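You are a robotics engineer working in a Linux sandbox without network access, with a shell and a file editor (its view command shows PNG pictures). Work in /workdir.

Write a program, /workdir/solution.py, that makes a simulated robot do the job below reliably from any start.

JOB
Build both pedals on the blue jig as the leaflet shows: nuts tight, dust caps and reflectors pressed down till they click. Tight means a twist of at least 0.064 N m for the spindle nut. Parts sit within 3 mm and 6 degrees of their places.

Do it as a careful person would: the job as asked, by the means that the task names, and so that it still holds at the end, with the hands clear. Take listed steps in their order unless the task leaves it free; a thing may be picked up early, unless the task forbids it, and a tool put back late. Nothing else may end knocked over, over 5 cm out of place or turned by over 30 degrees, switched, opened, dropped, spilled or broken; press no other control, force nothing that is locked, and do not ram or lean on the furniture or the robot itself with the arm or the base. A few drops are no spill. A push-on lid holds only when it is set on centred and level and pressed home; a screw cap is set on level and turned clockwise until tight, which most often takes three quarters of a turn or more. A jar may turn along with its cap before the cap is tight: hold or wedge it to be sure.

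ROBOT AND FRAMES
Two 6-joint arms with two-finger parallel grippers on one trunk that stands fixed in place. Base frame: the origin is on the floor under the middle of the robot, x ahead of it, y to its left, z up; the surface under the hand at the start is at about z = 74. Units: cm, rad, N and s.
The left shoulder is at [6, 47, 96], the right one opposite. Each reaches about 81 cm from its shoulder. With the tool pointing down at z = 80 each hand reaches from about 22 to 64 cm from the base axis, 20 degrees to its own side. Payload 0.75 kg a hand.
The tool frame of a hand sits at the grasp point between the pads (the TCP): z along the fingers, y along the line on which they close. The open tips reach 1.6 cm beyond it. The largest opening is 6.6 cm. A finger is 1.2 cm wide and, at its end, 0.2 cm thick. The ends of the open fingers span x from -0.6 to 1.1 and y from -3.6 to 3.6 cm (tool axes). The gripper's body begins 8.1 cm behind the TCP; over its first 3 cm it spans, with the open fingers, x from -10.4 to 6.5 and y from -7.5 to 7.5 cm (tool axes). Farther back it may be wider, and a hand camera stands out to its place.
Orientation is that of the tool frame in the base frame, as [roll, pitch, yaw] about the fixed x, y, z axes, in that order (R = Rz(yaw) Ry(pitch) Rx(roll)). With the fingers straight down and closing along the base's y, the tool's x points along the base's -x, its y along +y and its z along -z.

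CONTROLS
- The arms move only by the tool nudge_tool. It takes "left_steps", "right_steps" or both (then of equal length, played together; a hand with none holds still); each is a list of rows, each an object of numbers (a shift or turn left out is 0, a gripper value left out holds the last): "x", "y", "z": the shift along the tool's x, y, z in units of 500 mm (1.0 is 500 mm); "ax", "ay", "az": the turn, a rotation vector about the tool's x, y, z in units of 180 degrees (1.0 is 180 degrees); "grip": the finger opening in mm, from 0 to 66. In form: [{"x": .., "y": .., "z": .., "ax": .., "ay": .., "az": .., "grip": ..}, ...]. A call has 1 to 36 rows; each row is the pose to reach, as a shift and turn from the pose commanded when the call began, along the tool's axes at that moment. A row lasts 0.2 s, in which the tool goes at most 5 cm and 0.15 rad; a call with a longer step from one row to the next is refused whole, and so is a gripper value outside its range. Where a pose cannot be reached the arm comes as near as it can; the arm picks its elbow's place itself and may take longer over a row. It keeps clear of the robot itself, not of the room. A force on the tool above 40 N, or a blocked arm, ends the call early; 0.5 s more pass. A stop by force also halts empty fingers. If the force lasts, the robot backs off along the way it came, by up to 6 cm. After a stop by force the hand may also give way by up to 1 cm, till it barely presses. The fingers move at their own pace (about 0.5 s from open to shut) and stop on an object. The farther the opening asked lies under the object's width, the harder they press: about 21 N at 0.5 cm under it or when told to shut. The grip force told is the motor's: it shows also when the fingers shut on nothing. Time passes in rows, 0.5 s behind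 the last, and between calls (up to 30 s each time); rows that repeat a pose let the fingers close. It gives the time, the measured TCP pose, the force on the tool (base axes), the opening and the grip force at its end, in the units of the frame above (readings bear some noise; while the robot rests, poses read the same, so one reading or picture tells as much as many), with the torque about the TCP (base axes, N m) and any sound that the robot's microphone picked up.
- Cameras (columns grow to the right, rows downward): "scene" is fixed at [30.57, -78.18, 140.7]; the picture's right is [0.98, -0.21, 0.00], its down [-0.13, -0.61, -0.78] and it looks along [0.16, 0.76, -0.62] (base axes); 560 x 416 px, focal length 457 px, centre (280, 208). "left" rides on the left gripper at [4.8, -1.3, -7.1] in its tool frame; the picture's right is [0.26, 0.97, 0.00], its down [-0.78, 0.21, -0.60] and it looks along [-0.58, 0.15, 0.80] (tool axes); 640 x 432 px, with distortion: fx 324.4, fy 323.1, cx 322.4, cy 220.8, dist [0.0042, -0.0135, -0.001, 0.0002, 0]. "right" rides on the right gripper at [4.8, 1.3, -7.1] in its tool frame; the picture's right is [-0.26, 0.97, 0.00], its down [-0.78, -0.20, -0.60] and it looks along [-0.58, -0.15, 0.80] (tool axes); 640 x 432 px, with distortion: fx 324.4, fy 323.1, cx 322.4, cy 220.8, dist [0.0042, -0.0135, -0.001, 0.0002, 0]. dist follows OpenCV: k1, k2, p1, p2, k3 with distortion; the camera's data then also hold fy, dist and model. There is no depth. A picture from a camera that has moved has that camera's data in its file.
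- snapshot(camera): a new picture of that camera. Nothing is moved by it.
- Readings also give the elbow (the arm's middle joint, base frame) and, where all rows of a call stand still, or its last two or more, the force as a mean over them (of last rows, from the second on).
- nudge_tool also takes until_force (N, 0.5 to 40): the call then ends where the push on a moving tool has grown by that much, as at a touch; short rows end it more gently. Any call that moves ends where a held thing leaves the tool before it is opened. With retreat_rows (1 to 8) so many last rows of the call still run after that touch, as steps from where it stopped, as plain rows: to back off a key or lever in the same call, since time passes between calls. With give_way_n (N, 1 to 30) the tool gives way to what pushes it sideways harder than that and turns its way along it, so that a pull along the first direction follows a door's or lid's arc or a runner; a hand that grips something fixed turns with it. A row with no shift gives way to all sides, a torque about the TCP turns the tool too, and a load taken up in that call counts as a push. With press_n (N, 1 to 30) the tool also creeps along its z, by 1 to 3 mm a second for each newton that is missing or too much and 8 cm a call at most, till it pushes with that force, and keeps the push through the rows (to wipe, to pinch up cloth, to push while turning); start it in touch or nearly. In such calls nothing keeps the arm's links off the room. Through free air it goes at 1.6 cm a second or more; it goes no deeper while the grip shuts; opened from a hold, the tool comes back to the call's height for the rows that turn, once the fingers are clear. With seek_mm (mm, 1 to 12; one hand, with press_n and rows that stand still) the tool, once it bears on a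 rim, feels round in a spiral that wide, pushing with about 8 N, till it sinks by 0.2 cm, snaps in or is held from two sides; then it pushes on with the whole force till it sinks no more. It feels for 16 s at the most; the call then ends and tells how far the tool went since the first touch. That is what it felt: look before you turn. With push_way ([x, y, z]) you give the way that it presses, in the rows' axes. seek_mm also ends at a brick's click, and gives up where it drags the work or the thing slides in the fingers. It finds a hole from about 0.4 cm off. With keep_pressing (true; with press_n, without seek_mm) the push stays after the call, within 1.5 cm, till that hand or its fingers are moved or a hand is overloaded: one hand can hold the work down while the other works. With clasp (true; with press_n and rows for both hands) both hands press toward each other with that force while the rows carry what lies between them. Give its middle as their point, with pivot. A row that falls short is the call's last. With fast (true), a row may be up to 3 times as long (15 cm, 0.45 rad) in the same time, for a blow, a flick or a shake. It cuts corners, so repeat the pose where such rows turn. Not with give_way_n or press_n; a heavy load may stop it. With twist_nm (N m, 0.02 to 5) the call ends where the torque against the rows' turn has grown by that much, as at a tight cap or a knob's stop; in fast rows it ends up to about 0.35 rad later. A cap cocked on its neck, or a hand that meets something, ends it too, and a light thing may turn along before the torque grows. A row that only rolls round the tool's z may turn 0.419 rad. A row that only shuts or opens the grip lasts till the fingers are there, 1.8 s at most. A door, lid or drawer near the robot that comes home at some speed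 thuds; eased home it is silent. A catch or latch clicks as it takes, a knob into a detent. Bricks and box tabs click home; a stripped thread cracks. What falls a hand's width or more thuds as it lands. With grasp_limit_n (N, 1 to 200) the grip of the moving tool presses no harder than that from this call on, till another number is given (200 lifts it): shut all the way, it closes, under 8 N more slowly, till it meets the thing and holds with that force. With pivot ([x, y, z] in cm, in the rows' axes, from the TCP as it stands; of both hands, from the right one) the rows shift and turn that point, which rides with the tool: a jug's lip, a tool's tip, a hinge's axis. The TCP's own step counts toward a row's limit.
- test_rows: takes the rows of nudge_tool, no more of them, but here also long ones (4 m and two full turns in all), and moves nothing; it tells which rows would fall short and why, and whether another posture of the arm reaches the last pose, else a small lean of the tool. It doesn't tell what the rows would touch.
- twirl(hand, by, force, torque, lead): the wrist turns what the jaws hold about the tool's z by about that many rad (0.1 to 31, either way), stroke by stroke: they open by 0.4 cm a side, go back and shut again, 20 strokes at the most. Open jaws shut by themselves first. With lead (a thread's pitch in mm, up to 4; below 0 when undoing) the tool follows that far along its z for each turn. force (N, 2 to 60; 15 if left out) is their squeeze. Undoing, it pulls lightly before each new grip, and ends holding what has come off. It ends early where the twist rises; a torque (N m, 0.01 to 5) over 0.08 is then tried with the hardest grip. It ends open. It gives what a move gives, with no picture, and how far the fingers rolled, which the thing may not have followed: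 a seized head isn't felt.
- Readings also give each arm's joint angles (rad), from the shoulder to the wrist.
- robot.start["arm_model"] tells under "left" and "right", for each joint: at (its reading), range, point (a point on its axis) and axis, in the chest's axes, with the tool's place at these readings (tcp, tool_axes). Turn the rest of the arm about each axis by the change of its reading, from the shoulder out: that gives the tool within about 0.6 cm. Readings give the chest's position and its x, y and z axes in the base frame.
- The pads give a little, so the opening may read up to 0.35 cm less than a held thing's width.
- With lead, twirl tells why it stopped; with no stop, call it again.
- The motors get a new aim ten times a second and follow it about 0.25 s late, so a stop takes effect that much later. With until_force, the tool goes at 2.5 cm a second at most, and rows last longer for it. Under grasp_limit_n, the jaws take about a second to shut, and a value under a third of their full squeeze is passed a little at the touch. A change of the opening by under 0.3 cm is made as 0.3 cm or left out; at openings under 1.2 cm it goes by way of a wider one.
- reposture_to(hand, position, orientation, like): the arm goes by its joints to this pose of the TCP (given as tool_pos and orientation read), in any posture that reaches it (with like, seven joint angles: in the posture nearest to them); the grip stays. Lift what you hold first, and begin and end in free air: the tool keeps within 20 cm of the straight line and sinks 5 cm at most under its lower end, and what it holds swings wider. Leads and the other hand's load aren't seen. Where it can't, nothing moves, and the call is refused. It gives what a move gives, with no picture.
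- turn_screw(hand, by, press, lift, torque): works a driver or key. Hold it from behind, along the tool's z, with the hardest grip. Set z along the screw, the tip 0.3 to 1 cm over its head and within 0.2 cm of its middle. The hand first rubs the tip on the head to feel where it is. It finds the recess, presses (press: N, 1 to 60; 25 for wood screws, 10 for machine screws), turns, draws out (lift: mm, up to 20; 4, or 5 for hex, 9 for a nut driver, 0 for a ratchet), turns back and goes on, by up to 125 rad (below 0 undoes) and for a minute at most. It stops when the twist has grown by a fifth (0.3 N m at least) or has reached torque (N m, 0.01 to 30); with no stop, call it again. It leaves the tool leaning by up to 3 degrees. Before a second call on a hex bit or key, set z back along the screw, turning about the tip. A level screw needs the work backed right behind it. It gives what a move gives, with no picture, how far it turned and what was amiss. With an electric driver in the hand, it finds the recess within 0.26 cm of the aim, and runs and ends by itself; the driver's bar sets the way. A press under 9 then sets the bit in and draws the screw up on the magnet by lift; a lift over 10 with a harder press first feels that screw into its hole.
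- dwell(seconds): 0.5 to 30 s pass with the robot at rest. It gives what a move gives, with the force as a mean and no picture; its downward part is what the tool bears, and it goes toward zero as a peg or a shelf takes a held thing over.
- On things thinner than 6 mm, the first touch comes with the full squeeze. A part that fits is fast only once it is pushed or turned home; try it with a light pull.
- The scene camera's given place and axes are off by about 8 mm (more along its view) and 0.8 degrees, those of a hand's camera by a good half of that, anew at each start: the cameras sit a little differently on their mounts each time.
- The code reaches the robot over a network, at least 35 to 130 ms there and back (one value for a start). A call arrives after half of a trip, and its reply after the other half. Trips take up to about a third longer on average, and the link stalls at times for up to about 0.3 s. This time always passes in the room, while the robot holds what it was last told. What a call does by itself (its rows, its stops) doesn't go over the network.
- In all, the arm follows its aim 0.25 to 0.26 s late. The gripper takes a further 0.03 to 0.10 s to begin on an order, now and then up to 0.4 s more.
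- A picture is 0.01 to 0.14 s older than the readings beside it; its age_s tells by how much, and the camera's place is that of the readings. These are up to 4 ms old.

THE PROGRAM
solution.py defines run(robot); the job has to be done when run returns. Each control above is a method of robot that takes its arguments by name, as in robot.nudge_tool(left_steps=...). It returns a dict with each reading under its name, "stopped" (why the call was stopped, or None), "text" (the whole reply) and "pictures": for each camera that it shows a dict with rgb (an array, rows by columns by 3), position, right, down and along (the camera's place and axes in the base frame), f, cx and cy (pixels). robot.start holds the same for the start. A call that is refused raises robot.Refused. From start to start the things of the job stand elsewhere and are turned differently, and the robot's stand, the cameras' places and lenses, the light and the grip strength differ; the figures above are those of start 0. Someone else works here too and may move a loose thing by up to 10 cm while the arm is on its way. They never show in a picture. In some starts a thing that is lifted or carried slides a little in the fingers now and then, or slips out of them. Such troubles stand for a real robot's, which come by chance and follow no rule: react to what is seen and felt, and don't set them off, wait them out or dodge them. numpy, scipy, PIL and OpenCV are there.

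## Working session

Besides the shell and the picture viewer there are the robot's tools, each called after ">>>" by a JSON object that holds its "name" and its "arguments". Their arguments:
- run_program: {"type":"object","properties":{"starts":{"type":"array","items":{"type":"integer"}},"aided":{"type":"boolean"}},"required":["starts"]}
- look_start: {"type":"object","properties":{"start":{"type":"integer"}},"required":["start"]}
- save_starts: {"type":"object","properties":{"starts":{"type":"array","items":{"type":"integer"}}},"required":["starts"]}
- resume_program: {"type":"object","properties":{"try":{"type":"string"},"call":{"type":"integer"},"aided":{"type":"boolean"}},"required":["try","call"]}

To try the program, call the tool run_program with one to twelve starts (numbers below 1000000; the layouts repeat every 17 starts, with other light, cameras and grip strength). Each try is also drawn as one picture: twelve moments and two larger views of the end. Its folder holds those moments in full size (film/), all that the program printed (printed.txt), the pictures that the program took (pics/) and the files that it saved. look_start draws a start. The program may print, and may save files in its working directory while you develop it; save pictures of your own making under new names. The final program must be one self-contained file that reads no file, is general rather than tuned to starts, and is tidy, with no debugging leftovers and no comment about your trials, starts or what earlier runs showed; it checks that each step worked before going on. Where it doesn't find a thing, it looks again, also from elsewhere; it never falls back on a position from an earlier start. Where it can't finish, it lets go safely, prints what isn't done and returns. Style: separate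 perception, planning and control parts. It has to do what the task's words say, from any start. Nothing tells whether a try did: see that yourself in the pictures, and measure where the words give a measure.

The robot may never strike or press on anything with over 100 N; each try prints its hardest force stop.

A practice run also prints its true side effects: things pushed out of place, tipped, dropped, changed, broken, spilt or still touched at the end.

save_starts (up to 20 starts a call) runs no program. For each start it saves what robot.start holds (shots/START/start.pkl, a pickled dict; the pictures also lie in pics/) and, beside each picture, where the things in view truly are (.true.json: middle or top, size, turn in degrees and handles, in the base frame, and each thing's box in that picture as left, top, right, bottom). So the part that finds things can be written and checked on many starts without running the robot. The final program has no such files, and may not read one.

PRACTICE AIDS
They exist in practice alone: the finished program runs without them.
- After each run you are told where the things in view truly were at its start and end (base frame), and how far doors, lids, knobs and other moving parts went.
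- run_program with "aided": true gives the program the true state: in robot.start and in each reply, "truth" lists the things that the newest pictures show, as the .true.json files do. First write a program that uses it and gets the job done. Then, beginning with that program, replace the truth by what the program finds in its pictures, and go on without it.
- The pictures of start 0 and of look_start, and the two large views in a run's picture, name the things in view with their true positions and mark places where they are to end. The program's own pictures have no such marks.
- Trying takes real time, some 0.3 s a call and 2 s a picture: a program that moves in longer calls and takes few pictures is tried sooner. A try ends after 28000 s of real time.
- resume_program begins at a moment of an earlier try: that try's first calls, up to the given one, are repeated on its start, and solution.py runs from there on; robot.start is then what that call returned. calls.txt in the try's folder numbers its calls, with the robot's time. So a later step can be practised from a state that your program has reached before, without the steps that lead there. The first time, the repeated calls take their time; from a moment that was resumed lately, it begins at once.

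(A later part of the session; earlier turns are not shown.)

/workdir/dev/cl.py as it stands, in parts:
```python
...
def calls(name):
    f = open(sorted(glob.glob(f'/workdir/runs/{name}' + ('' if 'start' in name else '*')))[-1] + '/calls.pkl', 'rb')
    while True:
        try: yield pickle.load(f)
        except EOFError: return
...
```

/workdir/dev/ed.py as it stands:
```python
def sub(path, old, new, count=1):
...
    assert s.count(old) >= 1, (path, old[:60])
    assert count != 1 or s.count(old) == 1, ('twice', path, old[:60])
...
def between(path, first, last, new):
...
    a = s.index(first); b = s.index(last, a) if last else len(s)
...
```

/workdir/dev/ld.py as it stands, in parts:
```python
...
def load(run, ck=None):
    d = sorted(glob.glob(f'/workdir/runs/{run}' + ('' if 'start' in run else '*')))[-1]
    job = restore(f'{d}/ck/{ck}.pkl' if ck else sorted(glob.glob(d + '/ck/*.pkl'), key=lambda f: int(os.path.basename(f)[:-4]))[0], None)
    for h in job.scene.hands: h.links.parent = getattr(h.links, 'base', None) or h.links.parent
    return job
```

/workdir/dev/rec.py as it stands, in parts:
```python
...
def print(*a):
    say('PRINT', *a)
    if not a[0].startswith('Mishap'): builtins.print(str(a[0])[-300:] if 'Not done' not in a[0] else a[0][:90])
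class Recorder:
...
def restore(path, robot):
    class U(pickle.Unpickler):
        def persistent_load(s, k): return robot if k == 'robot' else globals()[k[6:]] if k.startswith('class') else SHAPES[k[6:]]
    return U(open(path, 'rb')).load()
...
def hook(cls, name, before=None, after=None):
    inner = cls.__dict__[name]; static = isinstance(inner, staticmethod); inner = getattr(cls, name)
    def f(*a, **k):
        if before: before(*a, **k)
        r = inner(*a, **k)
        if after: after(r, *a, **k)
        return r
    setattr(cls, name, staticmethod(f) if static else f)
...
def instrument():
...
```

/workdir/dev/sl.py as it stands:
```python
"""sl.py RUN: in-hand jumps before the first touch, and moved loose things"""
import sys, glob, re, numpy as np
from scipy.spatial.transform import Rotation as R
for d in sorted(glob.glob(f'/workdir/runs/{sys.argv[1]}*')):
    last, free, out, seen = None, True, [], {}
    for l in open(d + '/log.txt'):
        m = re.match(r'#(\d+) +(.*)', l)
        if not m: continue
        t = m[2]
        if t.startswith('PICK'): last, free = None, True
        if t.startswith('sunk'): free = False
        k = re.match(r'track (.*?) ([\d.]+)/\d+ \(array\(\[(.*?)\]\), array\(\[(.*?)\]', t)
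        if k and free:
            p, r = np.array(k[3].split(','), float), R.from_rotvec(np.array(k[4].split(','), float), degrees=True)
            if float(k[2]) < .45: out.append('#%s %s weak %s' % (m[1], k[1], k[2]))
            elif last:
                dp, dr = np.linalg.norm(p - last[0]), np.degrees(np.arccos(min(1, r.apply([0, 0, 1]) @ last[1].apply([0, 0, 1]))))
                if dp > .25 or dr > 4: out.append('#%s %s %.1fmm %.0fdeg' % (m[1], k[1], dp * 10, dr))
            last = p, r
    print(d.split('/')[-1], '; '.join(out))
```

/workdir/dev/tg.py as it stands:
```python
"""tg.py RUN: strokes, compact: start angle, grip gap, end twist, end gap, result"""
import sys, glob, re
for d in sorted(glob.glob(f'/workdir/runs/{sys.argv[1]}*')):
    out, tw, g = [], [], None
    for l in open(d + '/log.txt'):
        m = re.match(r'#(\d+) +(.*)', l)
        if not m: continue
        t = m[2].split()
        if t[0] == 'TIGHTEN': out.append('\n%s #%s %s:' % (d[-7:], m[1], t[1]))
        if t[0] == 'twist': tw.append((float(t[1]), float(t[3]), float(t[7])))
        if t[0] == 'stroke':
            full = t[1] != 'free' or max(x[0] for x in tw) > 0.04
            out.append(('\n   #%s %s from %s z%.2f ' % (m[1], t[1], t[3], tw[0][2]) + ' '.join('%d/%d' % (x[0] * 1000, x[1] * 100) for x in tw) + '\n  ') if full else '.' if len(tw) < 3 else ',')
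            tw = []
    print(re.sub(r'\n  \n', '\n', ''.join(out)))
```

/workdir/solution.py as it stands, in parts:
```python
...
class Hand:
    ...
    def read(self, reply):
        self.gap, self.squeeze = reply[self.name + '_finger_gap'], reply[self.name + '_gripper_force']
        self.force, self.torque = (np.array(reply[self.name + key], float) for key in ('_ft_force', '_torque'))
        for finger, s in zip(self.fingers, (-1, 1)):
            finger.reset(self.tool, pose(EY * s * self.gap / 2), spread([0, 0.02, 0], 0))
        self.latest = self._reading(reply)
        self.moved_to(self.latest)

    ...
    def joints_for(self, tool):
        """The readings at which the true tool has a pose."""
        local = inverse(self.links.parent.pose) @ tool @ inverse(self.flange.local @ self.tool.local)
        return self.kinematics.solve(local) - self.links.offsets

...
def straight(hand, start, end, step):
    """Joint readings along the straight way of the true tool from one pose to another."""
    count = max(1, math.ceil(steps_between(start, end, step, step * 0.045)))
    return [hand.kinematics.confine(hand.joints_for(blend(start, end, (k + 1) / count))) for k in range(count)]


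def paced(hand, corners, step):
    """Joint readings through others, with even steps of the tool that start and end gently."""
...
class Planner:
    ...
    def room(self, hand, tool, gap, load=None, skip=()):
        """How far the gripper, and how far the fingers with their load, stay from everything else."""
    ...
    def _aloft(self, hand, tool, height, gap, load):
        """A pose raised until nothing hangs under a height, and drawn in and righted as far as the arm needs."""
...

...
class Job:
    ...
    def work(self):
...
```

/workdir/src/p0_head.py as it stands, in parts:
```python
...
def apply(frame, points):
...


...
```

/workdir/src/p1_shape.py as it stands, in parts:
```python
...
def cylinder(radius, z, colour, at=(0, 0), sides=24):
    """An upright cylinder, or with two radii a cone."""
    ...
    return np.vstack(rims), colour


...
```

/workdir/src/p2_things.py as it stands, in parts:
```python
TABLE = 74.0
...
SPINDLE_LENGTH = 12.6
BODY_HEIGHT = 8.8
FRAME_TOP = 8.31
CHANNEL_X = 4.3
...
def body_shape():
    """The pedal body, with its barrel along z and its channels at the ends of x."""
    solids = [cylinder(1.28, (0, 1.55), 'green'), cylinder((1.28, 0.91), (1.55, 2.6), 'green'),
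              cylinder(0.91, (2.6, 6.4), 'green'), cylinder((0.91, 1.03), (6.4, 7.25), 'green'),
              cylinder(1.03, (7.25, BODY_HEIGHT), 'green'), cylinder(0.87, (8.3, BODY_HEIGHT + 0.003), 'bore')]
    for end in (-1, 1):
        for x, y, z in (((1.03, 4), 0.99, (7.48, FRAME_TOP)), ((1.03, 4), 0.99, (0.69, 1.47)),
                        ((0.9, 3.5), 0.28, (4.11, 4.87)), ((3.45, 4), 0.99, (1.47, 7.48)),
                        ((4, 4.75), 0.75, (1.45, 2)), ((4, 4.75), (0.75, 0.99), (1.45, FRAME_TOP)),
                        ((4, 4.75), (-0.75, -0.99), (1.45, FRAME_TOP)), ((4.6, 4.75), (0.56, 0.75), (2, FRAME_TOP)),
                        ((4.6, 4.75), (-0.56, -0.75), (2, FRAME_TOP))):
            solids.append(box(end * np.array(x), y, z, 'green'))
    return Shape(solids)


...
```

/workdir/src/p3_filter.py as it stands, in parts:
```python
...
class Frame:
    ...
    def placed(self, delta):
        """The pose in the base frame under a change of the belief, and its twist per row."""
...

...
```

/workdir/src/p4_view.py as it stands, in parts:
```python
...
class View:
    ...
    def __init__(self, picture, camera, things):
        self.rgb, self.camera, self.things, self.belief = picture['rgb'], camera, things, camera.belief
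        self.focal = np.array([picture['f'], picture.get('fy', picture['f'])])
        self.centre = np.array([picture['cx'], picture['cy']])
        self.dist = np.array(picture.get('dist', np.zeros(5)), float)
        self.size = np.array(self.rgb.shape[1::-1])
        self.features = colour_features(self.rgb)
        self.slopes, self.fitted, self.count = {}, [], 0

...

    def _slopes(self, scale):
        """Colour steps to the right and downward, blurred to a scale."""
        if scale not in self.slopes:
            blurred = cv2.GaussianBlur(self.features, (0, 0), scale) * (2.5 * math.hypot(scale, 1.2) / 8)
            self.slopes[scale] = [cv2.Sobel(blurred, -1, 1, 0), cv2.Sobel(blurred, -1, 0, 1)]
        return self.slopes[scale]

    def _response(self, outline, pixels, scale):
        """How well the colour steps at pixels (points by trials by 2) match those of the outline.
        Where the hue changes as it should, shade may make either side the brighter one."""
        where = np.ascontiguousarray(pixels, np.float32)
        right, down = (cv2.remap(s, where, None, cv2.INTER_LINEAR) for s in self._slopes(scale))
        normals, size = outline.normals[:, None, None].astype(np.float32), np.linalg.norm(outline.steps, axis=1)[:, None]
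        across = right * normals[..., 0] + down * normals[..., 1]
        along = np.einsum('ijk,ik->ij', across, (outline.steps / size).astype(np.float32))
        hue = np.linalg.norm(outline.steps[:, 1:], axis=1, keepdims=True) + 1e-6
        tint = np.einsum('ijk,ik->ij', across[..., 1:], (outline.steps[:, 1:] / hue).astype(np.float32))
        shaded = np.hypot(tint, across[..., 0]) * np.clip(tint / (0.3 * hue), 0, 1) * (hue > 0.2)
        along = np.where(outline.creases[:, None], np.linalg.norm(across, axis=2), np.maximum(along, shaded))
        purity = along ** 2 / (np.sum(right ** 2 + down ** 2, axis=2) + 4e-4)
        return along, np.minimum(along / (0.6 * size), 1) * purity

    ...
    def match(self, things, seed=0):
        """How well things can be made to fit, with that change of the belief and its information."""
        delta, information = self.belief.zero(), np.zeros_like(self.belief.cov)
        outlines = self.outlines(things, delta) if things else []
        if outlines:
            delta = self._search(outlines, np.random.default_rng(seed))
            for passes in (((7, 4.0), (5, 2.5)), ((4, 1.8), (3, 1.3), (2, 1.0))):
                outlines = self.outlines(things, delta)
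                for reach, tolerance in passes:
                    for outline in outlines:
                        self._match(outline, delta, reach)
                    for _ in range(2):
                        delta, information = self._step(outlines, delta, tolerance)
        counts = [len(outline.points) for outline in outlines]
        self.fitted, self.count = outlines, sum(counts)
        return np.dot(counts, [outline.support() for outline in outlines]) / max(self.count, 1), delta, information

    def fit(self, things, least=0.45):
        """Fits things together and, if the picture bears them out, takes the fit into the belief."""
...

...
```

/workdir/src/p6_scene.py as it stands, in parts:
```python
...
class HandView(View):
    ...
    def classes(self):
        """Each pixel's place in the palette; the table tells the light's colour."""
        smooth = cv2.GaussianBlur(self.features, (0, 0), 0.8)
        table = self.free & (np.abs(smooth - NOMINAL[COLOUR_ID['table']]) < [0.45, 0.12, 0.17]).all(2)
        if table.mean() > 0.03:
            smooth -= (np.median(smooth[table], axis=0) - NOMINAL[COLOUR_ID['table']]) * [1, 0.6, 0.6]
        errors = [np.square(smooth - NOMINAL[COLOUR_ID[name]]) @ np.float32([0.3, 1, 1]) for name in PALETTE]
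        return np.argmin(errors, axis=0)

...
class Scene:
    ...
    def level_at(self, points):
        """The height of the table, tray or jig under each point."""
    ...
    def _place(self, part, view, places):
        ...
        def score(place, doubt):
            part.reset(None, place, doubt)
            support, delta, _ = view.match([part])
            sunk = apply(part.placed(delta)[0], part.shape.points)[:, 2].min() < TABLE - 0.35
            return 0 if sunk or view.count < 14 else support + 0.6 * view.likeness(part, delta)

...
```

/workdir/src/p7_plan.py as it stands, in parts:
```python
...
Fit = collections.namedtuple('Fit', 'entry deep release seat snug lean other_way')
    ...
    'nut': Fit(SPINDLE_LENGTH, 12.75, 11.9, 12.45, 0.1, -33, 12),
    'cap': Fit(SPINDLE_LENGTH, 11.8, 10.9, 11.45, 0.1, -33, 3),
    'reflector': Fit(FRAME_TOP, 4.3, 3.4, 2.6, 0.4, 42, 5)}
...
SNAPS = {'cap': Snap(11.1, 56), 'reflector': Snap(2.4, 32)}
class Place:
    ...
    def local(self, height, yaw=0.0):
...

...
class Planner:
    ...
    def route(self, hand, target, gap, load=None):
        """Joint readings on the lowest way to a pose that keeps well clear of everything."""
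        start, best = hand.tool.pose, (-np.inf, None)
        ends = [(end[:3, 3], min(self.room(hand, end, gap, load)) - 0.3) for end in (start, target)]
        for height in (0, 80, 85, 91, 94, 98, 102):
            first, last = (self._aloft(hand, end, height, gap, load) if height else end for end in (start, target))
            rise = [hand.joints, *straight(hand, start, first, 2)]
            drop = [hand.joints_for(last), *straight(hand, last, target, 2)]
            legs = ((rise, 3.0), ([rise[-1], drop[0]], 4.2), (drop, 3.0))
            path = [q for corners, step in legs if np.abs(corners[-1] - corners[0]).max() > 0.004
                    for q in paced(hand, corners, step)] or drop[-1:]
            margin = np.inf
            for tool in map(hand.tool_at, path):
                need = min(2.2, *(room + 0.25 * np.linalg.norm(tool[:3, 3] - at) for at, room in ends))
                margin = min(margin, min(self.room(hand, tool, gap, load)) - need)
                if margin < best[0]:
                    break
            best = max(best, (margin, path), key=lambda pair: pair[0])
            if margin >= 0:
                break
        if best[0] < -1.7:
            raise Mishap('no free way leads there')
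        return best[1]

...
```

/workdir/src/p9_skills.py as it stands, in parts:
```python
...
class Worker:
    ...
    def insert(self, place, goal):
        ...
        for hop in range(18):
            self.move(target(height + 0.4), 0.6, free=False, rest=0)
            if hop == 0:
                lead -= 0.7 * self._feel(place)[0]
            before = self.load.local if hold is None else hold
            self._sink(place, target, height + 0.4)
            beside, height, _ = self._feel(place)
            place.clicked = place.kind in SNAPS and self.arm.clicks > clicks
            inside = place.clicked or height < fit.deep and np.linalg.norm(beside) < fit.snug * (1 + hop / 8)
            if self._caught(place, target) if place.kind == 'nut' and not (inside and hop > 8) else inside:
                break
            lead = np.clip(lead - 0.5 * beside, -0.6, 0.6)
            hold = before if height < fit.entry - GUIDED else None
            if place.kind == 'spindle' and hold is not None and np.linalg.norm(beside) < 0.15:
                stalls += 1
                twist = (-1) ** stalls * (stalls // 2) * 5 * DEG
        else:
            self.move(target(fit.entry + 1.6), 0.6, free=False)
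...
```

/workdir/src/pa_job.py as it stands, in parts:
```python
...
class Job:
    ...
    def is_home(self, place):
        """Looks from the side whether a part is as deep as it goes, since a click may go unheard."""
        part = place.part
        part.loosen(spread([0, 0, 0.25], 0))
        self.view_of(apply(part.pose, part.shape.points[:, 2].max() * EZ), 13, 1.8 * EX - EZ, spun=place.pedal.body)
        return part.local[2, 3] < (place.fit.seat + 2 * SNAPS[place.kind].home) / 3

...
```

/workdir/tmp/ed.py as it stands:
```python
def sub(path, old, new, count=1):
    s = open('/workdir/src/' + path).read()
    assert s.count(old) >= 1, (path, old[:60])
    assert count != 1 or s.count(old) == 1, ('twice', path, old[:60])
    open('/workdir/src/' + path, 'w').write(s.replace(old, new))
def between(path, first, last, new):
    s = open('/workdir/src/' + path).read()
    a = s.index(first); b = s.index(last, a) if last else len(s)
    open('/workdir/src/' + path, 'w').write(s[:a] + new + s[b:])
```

View /workdir/tmp/a.png

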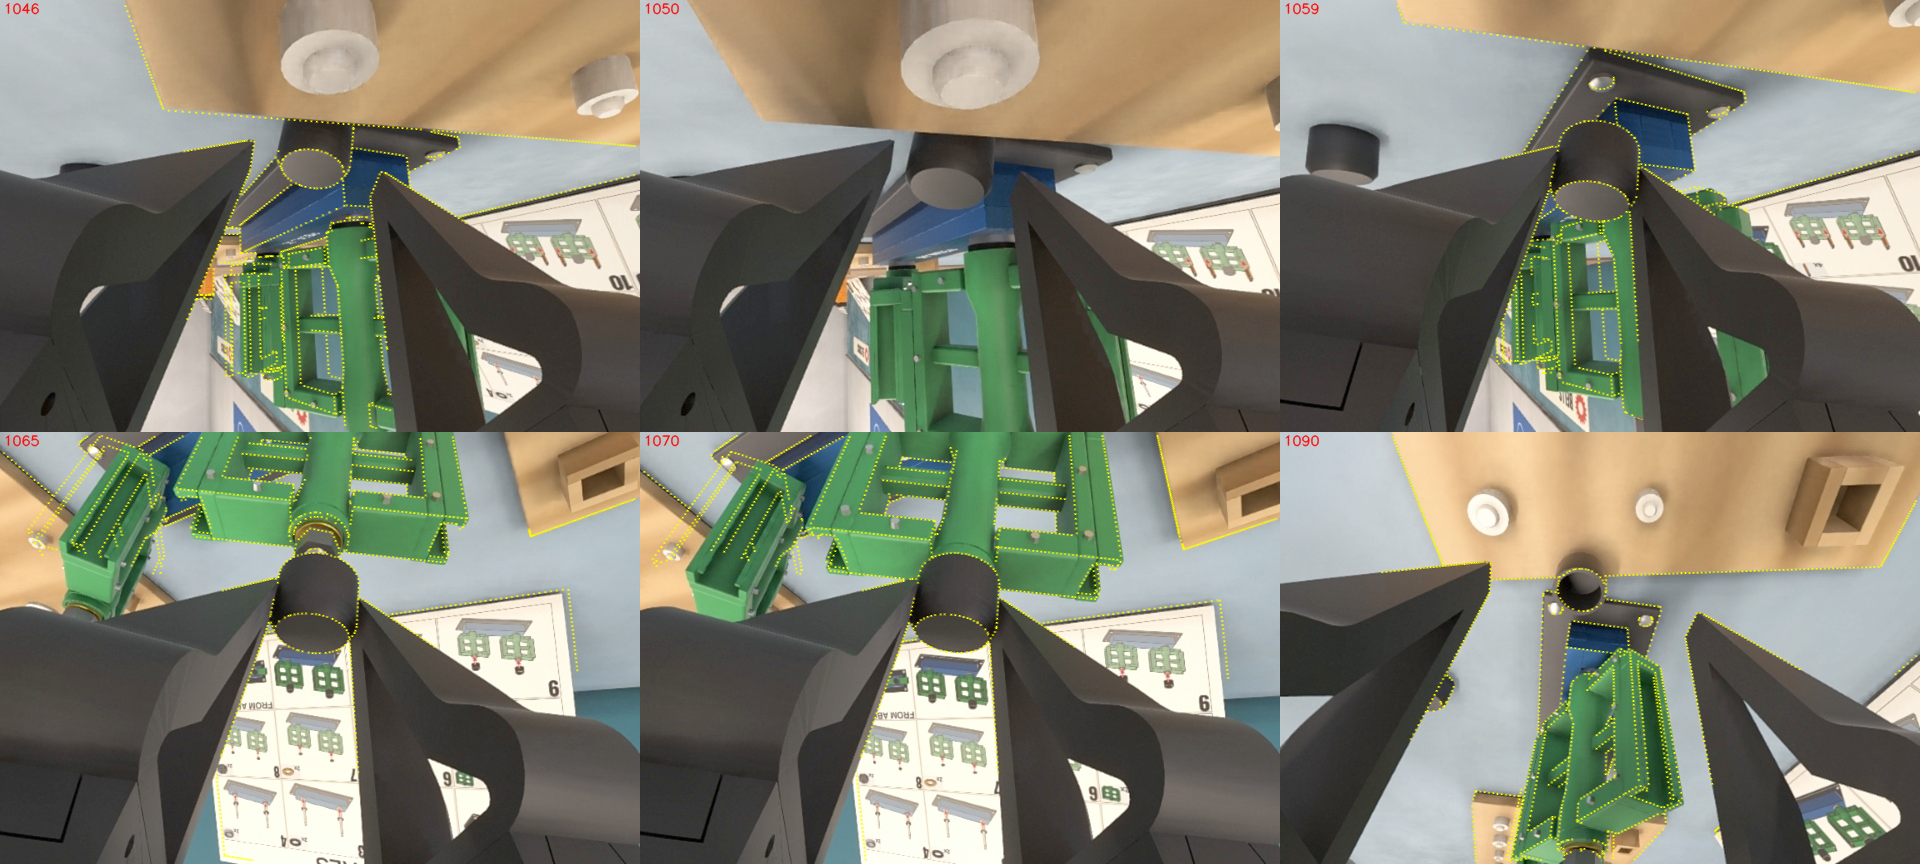

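```bash
cd /workdir; cat > dev/cc.py <<'EOF'
"""cc.py RUN_startK from to: readings of the calls"""
import sys, pickle, numpy as np
np.set_printoptions(suppress=True, precision=2, linewidth=200)
f = open(f'/workdir/runs/{sys.argv[1]}/calls.pkl', 'rb')
while True:
    try: n, name, kw, r = pickle.load(f)
    except EOFError: break
    if int(sys.argv[2]) <= n <= int(sys.argv[3]) and name != 'snapshot':
        h = 'left' if 'left_steps' in kw or kw.get('hand') == 'left' else 'right'; rows = kw.get(h + '_steps', [])
        print(n, name[:5], h[0], len(rows), 'rows', np.array([rows[-1][a] * 50 for a in 'xyz']) if rows else '', 't %.1f' % r['clock'], np.array(r[h + '_tool_pos']), 'F', np.array(r[h + '_ft_force']), 'gap', r[h + '_finger_gap'], r[h + '_gripper_force'], r.get('heard', ''), (r['stopped'] or '')[:60])
EOF
python dev/cc.py 041_start111 1064 1073; for r in 041_start1{02,07,09,10,11} 040_start{1,3}; do echo $r; awk '/== BUILD/{c=/cap/} c&&/sunk|feel|heard|grip 3|push/' runs/$r/log.txt | sed -E 's/ +/ /g; s/\[ /[/g' | cut -c1-75 | tr '\n' '|' | sed 's/grip 3.58[^|]*|/REL\n    /g' | cut -c1-420; echo; done
```

```text
1064 nudge l 2 rows [0.24 0.01 0.47] t 1818.2 [53.96  7.47 90.78] F [0.3 0.2 1.6] gap 2.5 23.2  
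1066 nudge l 4 rows [ 0.49 -0.16  0.76] t 1821.7 [53.83  7.36 89.9 ] F [ 0.2 -0.8  1.6] gap 2.5 22.9  
1067 nudge l 2 rows [-0.97 -0.02 -1.46] t 1822.9 [53.74  7.32 89.77] F [ 4.8 -4.4 -0.2] gap 2.5 23.0  
1068 nudge l 3 rows [ 1.31 -0.03  1.95] t 1824.3 [53.73  7.36 89.15] F [1.  0.5 2.4] gap 2.5 23.5  
1069 nudge l 2 rows [0.28 0.04 0.53] t 1825.5 [53.88  7.18 89.1 ] F [ 1.7 -1.2  7.5] gap 2.5 23.3  
1071 nudge l 3 rows [-1.3  -0.02 -2.3 ] t 1829.5 [53.66  7.27 89.31] F [ 4.5 -4.4 -1.7] gap 2.5 23.4  
1072 nudge l 1 rows [-0.  0. -0.] t 1830.7 [53.61  7.31 89.28] F [ 4.3 -4.5 -1.3] gap 3.59 0.1 thud 
1073 nudge l 4 rows [-0.16 -0.05 -3.55] t 1832.3 [52.39  8.32 92.54] F [ 1.  -1.3 -2.1] gap 3.59 0.0  
041_start102
#1389 feel [0.23 0.23] h 13.32 up 0.01 F [0.4 -0.6 1.7]|#1396 sunk to 11.18 F [-1.6 1.6 5.5]|#1397 feel [-0.05 -0.84] h 11.12 up 0.02 F [-1.6 1.6 5.5]|#1399 REL
    #1407 push 3 True [1.08 -0.11 1.89] F [1.1 -0.9 5.6] gap 0.0|#1408 heard snap|#1408 push 16.0 True [0.75 0.18 0.9 ] F [1.6 -1.6 4.9] gap 0.0|#1433 feel [-0.62 3.4 ] h 13.51 up 0.00 F [-2.2 -1.6 0.5]|#1440 sunk to 11.50 F [-0.3 0.7 3.6]|#1441 feel [0.27 2.89] h 11.48 up 0.01 F [-0.3 0.7 3.6]|#1446 sunk to 11.22 F [-0.2 -0.5 3.8]|#1447 feel [0.68 0.46] h 11.22 up 0.00 F [-0.2 -0.5 3.8]|#1449 REL
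    #1457 push 3 True [-0.43 0.32 1.69] F [0.4 1.4 4.6] gap 0.0|#1458 heard snap|#1458 push 16.0 True [-0.35 -0.23 0.33] F [-1.9 -1.5 6.3] gap 0.0|

041_start107
#1155 feel [0.33 -0.51] h 13.07 up 0.01 F [1.5 0.4 1. ]|#1158 sunk to 11.16 F [-2.1 0.7 5.5]|#1159 feel [-0.13 -0.32] h 11.13 up 0.02 F [-2.1 0.7 5.5]|#1161 REL
    #1169 push 3 True [-0.77 0.33 -2.46] F [-3.1 2.2 3.2] gap 0.0|#1170 heard snap|#1170 push 16.0 True [-0.14 0.26 -3.75] F [-2.2 1.1 5.1] gap 0.0|#1198 REL
    #1221 feel [0.33 -1.75] h 13.34 up -0.00 F [-5.3 -2.7 0.1]|#1229 sunk to 11.26 F [0.3 0.2 6.7]|#1230 feel [0.36 0.17] h 11.23 up -0.01 F [0.3 0.2 6.7]|#1232 REL
    #1240 push 3 True [0.56 -2.18 0.68] F [0.7 0. 5.1] gap 0.0|#1241 heard snap|#1241 push 16.0 True [0.01 -2.91 -0.54] F [-3.5 -3.6 4.9] gap 0.0|

041_start109
#1195 feel [1.04 -0.81] h 13.19 up -0.00 F [1.5 -0.7 2.1]|#1198 sunk to 11.44 F [0.9 -0.8 4.3]|#1199 feel [1.31 1.21] h 11.43 up -0.00 F [0.9 -0.8 4.3]|#1201 sunk to 11.44 F [0.5 -0.5 4. ]|#1202 feel [0.61 1.86] h 11.43 up -0.00 F [0.5 -0.5 4. ]|#1204 sunk to 11.44 F [-1.1 0.8 4.9]|#1205 feel [-0.89 1.65] h 11.42 up -0.00 F [-1.1 0.8 4.9]|#1208 sunk to 11.17 F [-1. 0.2 3.7]|#1209 feel [-0.03 -0.28] h 11.17 up -0.00 F
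    #1219 push 3 True [0.94 -0.27 1.53] F [-0.1 0.4 7.1] gap 0.0|#1220 heard snap|#1220 push 16.0 True [1.28 0.33 0.29] F [-3.2 1.7 6.1] gap 0.0|#1248 feel [0.61 1.79] h 12.93 up 0.01 F [-0.1 1.7 2. ]|#1250 sunk to 11.30 F [0.2 1.3 4.4]|#1251 feel [-0.17 0.41] h 11.32 up 0.02 F [0.2 1.3 4.4]|#1253 REL
    #1261 push 3 True [0.93 0.95 1.41] F [0.4 1.2 8.2] gap 0.0|#1262 heard snap|#1262 push 16.0 True [0.63 0.14 0.03] F [-0.6 0. 6.1] gap 0.0|

041_start110
#2512 feel [0.39 -1.11] h 13.11 up -0.00 F [-0.2 0.3 1.9]|#2514 sunk to 11.53 F [-0.2 -1.2 6.5]|#2515 feel [-1.05 -2.14] h 11.47 up -0.01 F [-0.2 -1.2 6.5]|#2518 sunk to 11.30 F [-1. -1.3 3.7]|#2519 feel [0.04 -0.06] h 11.28 up -0.00 F [-1. -1.3 3.7]|#2521 REL
    #2529 push 3 True [2.53 -3.59 1.19] F [-1.4 -2.2 6.2] gap 0.0|#2531 heard snap|#2531 push 16.0 True [0.21 -1.84 -0.21] F [-1.5 -0.8 7.8] gap 0.0|#2558 feel [-0.45 -2.48] h 12.56 up 0.00 F [0.1 1.1 1.1]|#2560 sunk to 11.31 F [-0.1 -0.6 7.6]|#2561 feel [0.34 -0.21] h 11.26 up -0.01 F [-0.1 -0.6 7.6]|#2563 REL
    #2571 push 3 True [-1.64 -0.66 0.65] F [-0.2 -0.8 7.8] gap 0.0|#2572 heard snap|#2572 push 16.0 True [-2.16 -1.45 -0.6 ] F [-1.4 -1.7 6.4] gap 0.0|

041_start111
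#1065 feel [2.1 1. ] h 13.22 up -0.03 F [0.3 0.2 1.6]|#1069 sunk to 11.50 F [1.7 -1.2 7.5]|#1070 feel [-0.4 -0.58] h 11.56 up -0.03 F [1.7 -1.2 7.5]|#1072 heard thud|#1072 REL
    #1116 feel [0.24 1.94] h 13.47 up -0.00 F [0.1 1. 0.9]|#1121 sunk to 11.54 F [-0.6 0. 5.1]|#1122 feel [-0.54 2.3 ] h 11.56 up -0.00 F [-0.6 0. 5.1]|#1127 sunk to 11.27 F [-0.2 -1.1 3.8]|#1128 feel [0.49 -0.05] h 11.27 up -0.00 F [-0.2 -1.1 3.8]|#1130 REL
    #1138 push 3 True [-1.04 1.67 1.31] F [0.8 0.4 6. ] gap 0.0|#1139 heard snap|#1139 push 16.0 True [-1.33 1.37 0.04] F [-1.1 -1.3 5.8] gap 0.0|

040_start1
#1642 feel [-2.67 -0.44] h 12.99 up -0.01 F [5.9 -4.5 -1.5]|#1644 sunk to 11.65 F [-1.6 2.4 8.2]|#1645 feel [-0.73 -2. ] h 11.68 up 0.00 F [-1.6 2.4 8.2]|#1647 sunk to 11.61 F [0.5 -0.5 3.7]|#1648 feel [-0.68 0.18] h 11.61 up 0.00 F [0.5 -0.5 3.7]|#1650 grip 3.5 gap 3.53 N 0.0 Fz -0.2 tz -0.01|#1658 push 3 True [0.54 2.11 0.94] F [-3.8 2.8 7.3] gap 0.0|#1659 heard snap|#1659 push 16.0 True [0.96 1.97 -0.24] F [-1.2 1

040_start3
#1026 feel [1.34 -0.14] h 13.40 up 0.00 F [0.4 -1.2 1.2]|#1032 sunk to 11.41 F [0.9 -0.8 4. ]|#1033 feel [1.64 -0.69] h 11.42 up 0.00 F [0.9 -0.8 4. ]|#1035 sunk to 11.69 F [-0.9 0.6 4.2]|#1036 feel [-0.11 -0.07] h 11.66 up 0.00 F [-0.9 0.6 4.2]|#1038 grip 3.5 gap 3.48 N 0.0 Fz -1.4 tz 0.05|#1046 push 3 True [1.52 0.39 0.91] F [-0.6 -0.4 4.3] gap 0.0|#1047 heard snap|#1047 push 16.0 True [0.18 0.74 -0.06] F [-3.1 2.9
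```

```bash
cd /workdir; python dev/vs.py 041_start109 4 3 r511:240,100,160,120 r513:240,80,160,120 r517:240,160,160,120 r520 r558 ; cat dev/rp.py | head -40
```

```text
"""rp.py RUN_startK [from_ck]: replays a run with its own code and dumps every single-part fit to tmp/fits/RUN/N_k.pkl"""
import sys, os, glob, pickle, copy, cv2
RUN = '/workdir/runs/' + sys.argv[1]; out = '/workdir/tmp/fits/' + sys.argv[1]; os.makedirs(out, exist_ok=True); os.chdir(out)
exec(compile(open(RUN + '/solution.py').read(), 'solution.py', 'exec'))
calls = {}; f = open(RUN + '/calls.pkl', 'rb')
while True:
    try: c = pickle.load(f); calls[c[0]] = c
    except EOFError: break
pngs = sorted((p for p in glob.glob(RUN + '/pics/*.png') if not os.path.basename(p).startswith('000')), key=lambda p: int(os.path.basename(p).split('_')[0]))
shots = dict(zip([n for n, c in calls.items() if c[1] == 'snapshot'], pngs))
class Refused(Exception): pass
class Replay:
    Refused, start = Refused, None
    def __getattr__(s, name):
        if name.startswith('__'): raise AttributeError(name)
        def call(**kw):
            n = REC.count + 1
            if n not in calls: raise Halt
            if calls[n][1] != name:
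                if name == 'reposture_to': raise Refused
                builtins.print('diverged at', n, name, calls[n][1]); raise Halt
            r = copy.deepcopy(calls[n][3])
            for p in r['pictures'].values(): p['rgb'] = cv2.imread(shots[n])[..., ::-1].copy()
            return r
        return call
first = int(sys.argv[2]) if len(sys.argv) > 2 else min(int(os.path.basename(p)[:-4]) for p in glob.glob(RUN + '/ck/*.pkl'))
REC = Recorder(Replay(), first); job = restore(f'{RUN}/ck/{first}.pkl', REC)
draw = checkpoint = lambda *a: None
instrument(); depth = [0]; k = [0]
def wrap_(cls, name, pick):
    inner = getattr(cls, name)
    def f(*a, **kw):
        v = pick(a, kw) if not depth[0] else None
        if v is not None:
            import io
            class P(_P):
                def persistent_id(s, o):
                    if isinstance(o, np.ndarray) and o.shape[:2] == (432, 640): return 'image'
                    return super().persistent_id(o)
            b = io.BytesIO(); P(b).dump((job, a, kw))
```

View /workdir/tmp/a.png

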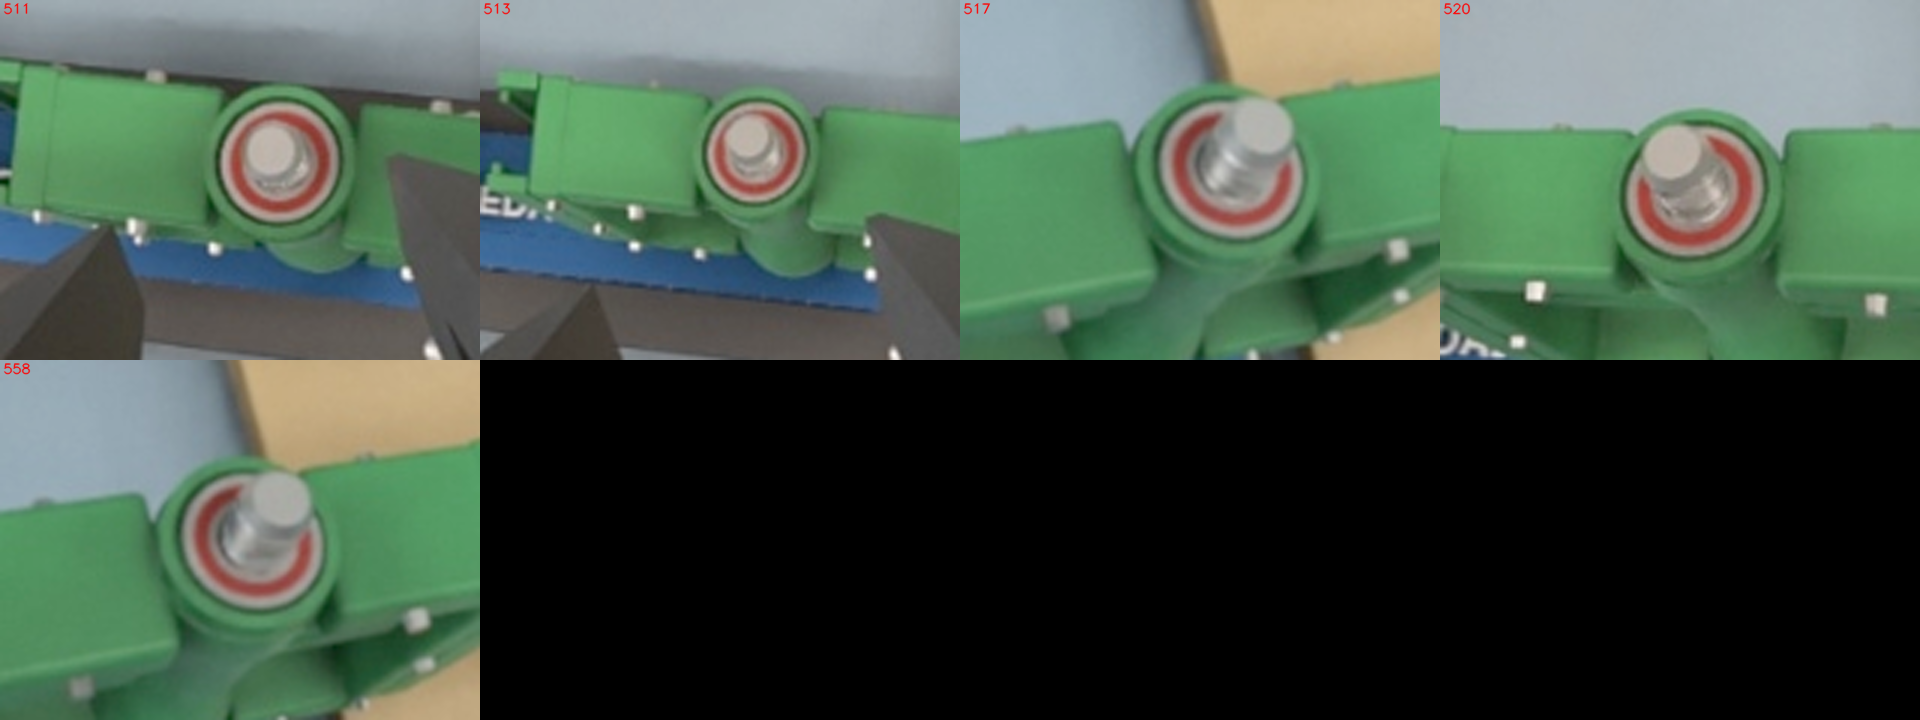

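```bash
cd /workdir; for n in 100 101 103 104 105 106 108; do d=runs/041_start$n; echo "$n last call $(stat -c '%y' $d/calls.pkl | cut -c12-19) log $(stat -c '%y' $d/log.txt | cut -c12-19) v $(ls -t $d/v/* 2>/dev/null | head -1 | xargs -r stat -c '%y' | cut -c12-19) printed $(stat -c '%y' $d/printed.txt | cut -c12-19) dir $(stat -c '%y' $d | cut -c12-19)"; done; for n in 102 107 109 110 111; do d=runs/041_start$n; echo "$n pic27 $(ls -t $d/pics/*.png | tail -n 15 | head -1 | xargs stat -c '%y' | cut -c12-19) next $(ls -t $d/pics/*.png | tail -n 16 | head -1 | xargs stat -c '%y' | cut -c12-19) ck27 $(stat -c '%y' $d/ck/27.pkl | cut -c12-19)"; done; ls -d runs/03[56]* | tr '\n' ' '; cat /sys/fs/cgroup/memory.max /sys/fs/cgroup/memory.events 2>/dev/null; uptime
```

```text
100 last call 06:00:10 log 06:00:45 v 06:00:49 printed 05:59:15 dir 06:00:45
101 last call 06:00:05 log 06:00:53 v 06:00:58 printed 05:59:12 dir 06:00:25
103 last call 06:00:12 log 06:00:53 v 06:01:10 printed 05:59:15 dir 06:00:53
104 last call 06:00:36 log 05:59:48 v  printed 05:59:47 dir 05:59:48
105 last call 06:00:24 log 05:59:36 v  printed 05:59:35 dir 05:59:36
106 last call 06:00:06 log 06:00:51 v 06:00:58 printed 05:59:13 dir 06:00:37
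108 last call 06:00:38 log 05:59:49 v  printed 05:59:48 dir 05:59:49
102 pic27 00:00:00 next 00:00:00 ck27 06:12:11
107 pic27 00:00:00 next 00:00:00 ck27 06:12:06
109 pic27 00:00:00 next 00:00:00 ck27 06:11:46
110 pic27 00:00:00 next 00:00:00 ck27 06:11:40
111 pic27 00:00:00 next 00:00:00 ck27 06:12:12
runs/035_start0 runs/035_start1 runs/035_start2 runs/035_start3 runs/035_start4 runs/035_start5 runs/035_start6 runs/035_start7 runs/035_start8 runs/036_start10 runs/036_start11 runs/036_start12 runs/036_start13 runs/036_start14 runs/036_start15 runs/036_start16 runs/036_start9  09:07:39 up 10:01,  0 users,  load average: 0.03, 0.20, 0.23
```

```bash
cd /workdir; python dev/cc.py 041_start110 815 820; python dev/cc.py 041_start110 1461 1466;  python dev/cc.py 041_start110 1529 1533; python dev/cc.py 041_start110 270 273; python dev/tg.py 041_start10 | cut -c1-160; python dev/tg.py 041_start111 | cut -c1-160; python dev/sl.py 041 2>&1 | cut -c1-200 | head -30
```

```text
815 dwell r 0 rows  t 1309.2 [53.11 -1.81 88.83] F [-6.1 -4.7  0.2] gap 1.22 19.4  
816 nudge r 2 rows [0.1  0.15 0.08] t 1310.4 [52.9  -1.56 88.72] F [-6.  -5.9 -0.7] gap 1.22 19.4  
817 dwell r 0 rows  t 1311.7 [52.93 -1.55 88.73] F [-3.  -3.1 -1. ] gap 1.22 19.9  
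818 nudge r 2 rows [0.06 0.1  0.08] t 1313.5 [52.79 -1.03 89.19] F [-1.3  0.4  0.6] gap 0.0 20.3  stopped in row 2 (right hand): the held thing left the tool;
819 repos r 0 rows  t 1314.4 [52.76 -1.   89.17] F [2.4 3.8 2.6] gap 0.0 20.0  
820 nudge r 1 rows [ 0. -0.  0.] t 1315.5 [52.6  -0.97 89.27] F [-2.8 -5.1 -0.3] gap 2.3 0.1  
1461 nudge r 1 rows [-0.33 -0.06 -0.15] t 2139.8 [53.56 -2.35 89.64] F [ 2.5  2.4 -1.5] gap 2.37 0.1  
1462 nudge r 1 rows [ 1.27 -0.07  1.24] t 2140.8 [53.64 -2.34 89.68] F [0.5 0.5 0.6] gap 2.37 0.0  
1463 nudge r 1 rows [ 0.29 -0.    0.26] t 2141.7 [53.64 -2.32 89.67] F [-1.2 -0.3  0.8] gap 2.37 0.0  
1464 nudge r 1 rows [-0. -0. -0.] t 2143.7 [53.66 -2.19 89.84] F [0.9 0.7 1.7] gap 0.0 19.2  stopped in row 1 (right hand): the held thing left the tool;
1465 repos r 0 rows  t 2144.7 [53.64 -2.19 89.83] F [-2.  -1.   3.2] gap 0.0 18.9  
1466 nudge r 1 rows [ 0.  0. -0.] t 2145.8 [53.33 -1.92 89.78] F [2.  2.7 2.1] gap 2.28 0.0  
1529 nudge r 2 rows [0.11 0.24 0.06] t 2222.3 [53.04 -1.83 88.76] F [-3.6 -3.2  2.2] gap 1.2 26.3  
1530 nudge r 2 rows [0.11 0.16 0.08] t 2223.5 [52.77 -1.61 88.61] F [-4.1 -5.1  3.7] gap 1.2 26.1  
1531 nudge r 2 rows [0.07 0.1  0.08] t 2225.6 [52.3  -1.23 88.19] F [0.2 1.1 1.2] gap 0.0 20.1  stopped in row 2 (right hand): the held thing left the tool;
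1532 repos r 0 rows  t 2226.5 [52.26 -1.21 88.19] F [-1.1  0.   0.9] gap 0.0 20.2  stopped (right hand): the held thing left the tool; the comm
1533 nudge r 1 rows [-0. -0.  0.] t 2227.8 [52.23 -1.19 88.18] F [-0.5 -0.7 -0.6] gap 2.3 0.1  
270 nudge l 6 rows [-3.15 -0.48 -2.74] t 451.9 [44.91 29.61 86.78] F [ 1.5 -1.6 -2.9] gap 2.04 25.7  
272 nudge l 26 rows [-13.11 -33.28  -2.11] t 457.9 [ 46.98  27.48 111.66] F [-0.5  0.3 -0.5] gap 0.0 18.4 thud stopped in row 11 (left hand): the held thing left the tool;
273 repos l 0 rows  t 458.8 [ 46.99  27.45 111.55] F [0.4 0.1 1.4] gap 0.0 18.6  



tart102 #800 left:................................,,,,,,,,
   #1066 tight from 12 z88.96 -80/141 -40/141 -10/125 30/125 54/125 196/125
tart102 #1103 right:...............................,,,,,,
   #1365 tight from 12 z89.55 -50/122 0/122 20/122 54/122 64/122 96/122
  





tart107 #540 left:..............................,,,,,,,,,,,,
   #800 tight from 12 z88.56 -40/137 42/140 -20/137 0/122 62/122 112/122
tart107 #835 right:.................................,,,,,,,,,
   #1127 tight from 12 z89.10 -40/122 0/122 20/122 33/122 118/122
  


tart109 #670 left:...............................,.,,,,,,
   #918 tight from 12 z88.56 5/140 10/140 -30/125 40/125 90/125
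tart109 #961 right:....................................,,,
   #1169 tight from 12 z89.21 -30/133 -10/133 -40/133 -20/133 78/133 90/133
  

tart111 #566 left:................................,,,
   #808 tight from 12 z89.06 0/123 -40/123 -20/123 20/123 100/123
tart111 #844 right:...........................,,,,,,,,
   #1037 tight from 12 z89.69 -70/123 30/123 30/123 15/123 86/123
  
041_start100 
041_start101 
041_start102 
041_start103 
041_start104 
041_start105 
041_start106 
041_start107 
041_start108 
041_start109 
041_start110 #348 body 5.1mm 1deg
041_start111 
```

```bash
cd /workdir; cat > dev/re.py <<'EOF'
"""re.py RUN_startK ck last extra.py [-src]: replays a run from a checkpoint up to a call, with extra code; -src takes the present source"""
import sys, os, glob, pickle, copy, cv2
RUN = '/workdir/runs/' + sys.argv[1]; EXTRA = open(sys.argv[4]).read(); os.makedirs('/workdir/tmp/re', exist_ok=True); os.chdir('/workdir/tmp/re')
if os.path.exists('log.txt'): os.remove('log.txt')
exec(compile(''.join(open(f).read() for f in sorted(glob.glob('/workdir/src/p*.py')) + ['/workdir/dev/rec.py']) if '-src' in sys.argv else open(RUN + '/solution.py').read(), 'solution.py', 'exec'))
calls = {}; f = open(RUN + '/calls.pkl', 'rb')
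while True:
    try: c = pickle.load(f); calls[c[0]] = c
    except EOFError: break
pngs = sorted((p for p in glob.glob(RUN + '/pics/*.png') if not os.path.basename(p).startswith('000')), key=lambda p: int(os.path.basename(p).split('_')[0]))
shots = dict(zip([n for n, c in calls.items() if c[1] == 'snapshot'], pngs))
class Refused(Exception): pass
class Replay:
    Refused, start = Refused, None
    def __getattr__(s, name):
        if name.startswith('__'): raise AttributeError(name)
        def call(**kw):
            n = REC.count + 1
            if n not in calls or n > int(sys.argv[3]): raise Halt
            if calls[n][1] != name:
                if name == 'reposture_to': raise Refused
                builtins.print('diverged at', n, name, calls[n][1]); raise Halt
            r = copy.deepcopy(calls[n][3])
            for p in r['pictures'].values(): p['rgb'] = cv2.imread(shots[n])[..., ::-1].copy()
            return r
        return call
first = max(k for k in (int(os.path.basename(p)[:-4]) for p in glob.glob(RUN + '/ck/*.pkl')) if k <= int(sys.argv[2]))
REC = Recorder(Replay(), first); job = restore(f'{RUN}/ck/{first}.pkl', REC)
checkpoint = lambda *a: None
instrument(); P = builtins.print
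exec(EXTRA)
try: job.work()
except Halt: pass
EOF
mv dev/re.py dev/rerun.py; cat > tmp/x.py <<'EOF'
def route(self, hand, target, gap, load=None):
    start, best = hand.tool.pose, (-np.inf, None)
    ends = [(end[:3, 3], min(self.room(hand, end, gap, load)) - 0.3) for end in (start, target)]
    P(REC.count, ends)
    for height in (0, 80, 85, 91, 94, 98, 102):
        first, last = (self._aloft(hand, end, height, gap, load) if height else end for end in (start, target))
        rise = [hand.joints, *straight(hand, start, first, 2)]
        drop = [hand.joints_for(last), *straight(hand, last, target, 2)]
        legs = ((rise, 3.0), ([rise[-1], drop[0]], 4.2), (drop, 3.0))
        path = [q for corners, step in legs if np.abs(corners[-1] - corners[0]).max() > 0.004 for q in paced(hand, corners, step)] or drop[-1:]
        margin = (np.inf,)
        for tool in map(hand.tool_at, path):
            need = min(2.2, *(room + 0.25 * np.linalg.norm(tool[:3, 3] - at) for at, room in ends))
            margin = min(margin, (min(self.room(hand, tool, gap, load)) - need, tuple(tool[:3, 3].round(1).tolist()), np.round(self.room(hand, tool, gap, load), 1).tolist()))
        P('  ', height, margin)
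if 1: hook(Planner, 'route', before=lambda *a: REC.count > 270 and route(*a))
EOF
OMP_NUM_THREADS=1 python dev/rerun.py 041_start110 260 272 tmp/x.py
```

```text
271 [(array([45.81, 31.72, 86.73]), np.float64(1.357433321893441)), (array([53.63, -2.14, 97.94]), np.float64(1.2951302564248042))]
   0 (np.float64(-0.9214701831098306), (47.2, 30.6, 87.3), [3.0, 0.9])
   80 (np.float64(-1.413470733727295), (47.3, 30.4, 89.2), [3.0, 0.7])
   85 (np.float64(-0.40072340157352415), (45.8, 31.7, 90.2), [3.0, 1.8])
   91 (np.float64(-0.3890505134105402), (45.8, 31.7, 90.6), [3.0, 1.8])
   94 (np.float64(-0.39432296669963507), (45.8, 31.7, 90.7), [3.0, 1.8])
   98 (np.float64(-0.39119749838178053), (45.8, 31.7, 91.0), [3.0, 1.8])
   102 (np.float64(-0.2959594864697639), (45.8, 31.7, 91.2), [3.0, 1.9])
```

```bash
cd /workdir/dev; python - <<'EOF'
from ed import *
# memory
sub('p4_view', "self.slopes, self.fitted, self.count = {}, [], 0", "self.count = 0")
sub('p4_view', "self.fitted, self.count = outlines, sum(counts)", "self.count = sum(counts)")
between('p4_view', "    def _slopes(self, scale):", "    def _response(", '''    @functools.lru_cache(maxsize=5)
    def _slopes(self, scale):
        """Colour steps to the right and downward, blurred to a scale."""
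        blurred = cv2.GaussianBlur(self.features, (0, 0), scale) * (2.5 * math.hypot(scale, 1.2) / 8)
        return cv2.Sobel(blurred, -1, 1, 0), cv2.Sobel(blurred, -1, 0, 1)

''')
sub('p6_scene', "return np.argmin(errors, axis=0)", "return np.argmin(errors, axis=0).astype(np.uint8)")
# body model
sub('p2_things', '''    """The pedal body, with its barrel along z and its channels at the ends of x."""
''', '''    """The pedal body, with its barrel along z and its channels at the ends of x.
    The barrel is a little short, so that the bearing in its bore shows."""
''')
sub('p2_things', "cylinder(1.03, (7.25, BODY_HEIGHT), 'green'), cylinder(0.87, (8.3, BODY_HEIGHT + 0.003), 'bore')]", "cylinder(1.03, (7.25, 8.7), 'green'), cylinder(0.87, (8.3, 8.703), 'bore')]")
sub('p2_things', "BODY_HEIGHT = 8.8\n", "")
# sunk
sub('p6_scene', """            sunk = apply(part.placed(delta)[0], part.shape.points)[:, 2].min() < TABLE - 0.35
""", """            points = apply(part.placed(delta)[0], part.shape.middle + 0.85 * (part.shape.points - part.shape.middle))
            sunk = np.any(points[:, 2] < self.level_at(points) - 0.35)
""")
# route
between('p7_plan', "            margin = np.inf\n", "        if best[0] < -1.7:", '''            margin, toll = 0.0, 0.015 * max(height - 80, 0)
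            for tool in map(hand.tool_at, path):
                need = min(2.2, *(room + 0.25 * np.linalg.norm(tool[:3, 3] - at) for at, room in ends))
                margin = min(margin, min(self.room(hand, tool, gap, load)) - need)
                if margin - toll < best[0]:
                    break
            best = max(best, (margin - toll, path), key=lambda pair: pair[0])
            if margin == 0:
                break
''')
sub('p7_plan', "if best[0] < -1.7:", "if best[0] < -1.9:")
sub('p7_plan', "'cap': Fit(SPINDLE_LENGTH, 11.8, 10.9, 11.45, 0.1, -33, 3),", "'cap': Fit(SPINDLE_LENGTH, 11.36, 10.9, 11.25, 0.1, -33, 3),")
sub('p9_skills', """            inside = place.clicked or height < fit.deep and np.linalg.norm(beside) < fit.snug * (1 + hop / 8)
""", """            deep = height < fit.deep + 0.025 * hop * (place.kind in SNAPS)
            inside = place.clicked or deep and np.linalg.norm(beside) < fit.snug * (1 + hop / 8)
""")
sub('pa_job', "return part.local[2, 3] < (place.fit.seat + 2 * SNAPS[place.kind].home) / 3", "return part.local[2, 3] < SNAPS[place.kind].home + 0.12")
EOF
cd /workdir; grep -n "fitted\|BODY_HEIGHT" src/*.py dev/rec.py; cat dev/ed.py
```

```text
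def sub(path, old, new, count=1):
    s = open('/workdir/src/' + path.removesuffix('.py') + '.py').read()
    assert s.count(old) >= 1, (path, old[:60])
    assert count != 1 or s.count(old) == 1, ('twice', path, old[:60])
    open('/workdir/src/' + path.removesuffix('.py') + '.py', 'w').write(s.replace(old, new))
def between(path, first, last, new):
    s = open('/workdir/src/' + path.removesuffix('.py') + '.py').read()
    a = s.index(first); b = s.index(last, a) if last else len(s)
    open('/workdir/src/' + path.removesuffix('.py') + '.py', 'w').write(s[:a] + new + s[b:])
```

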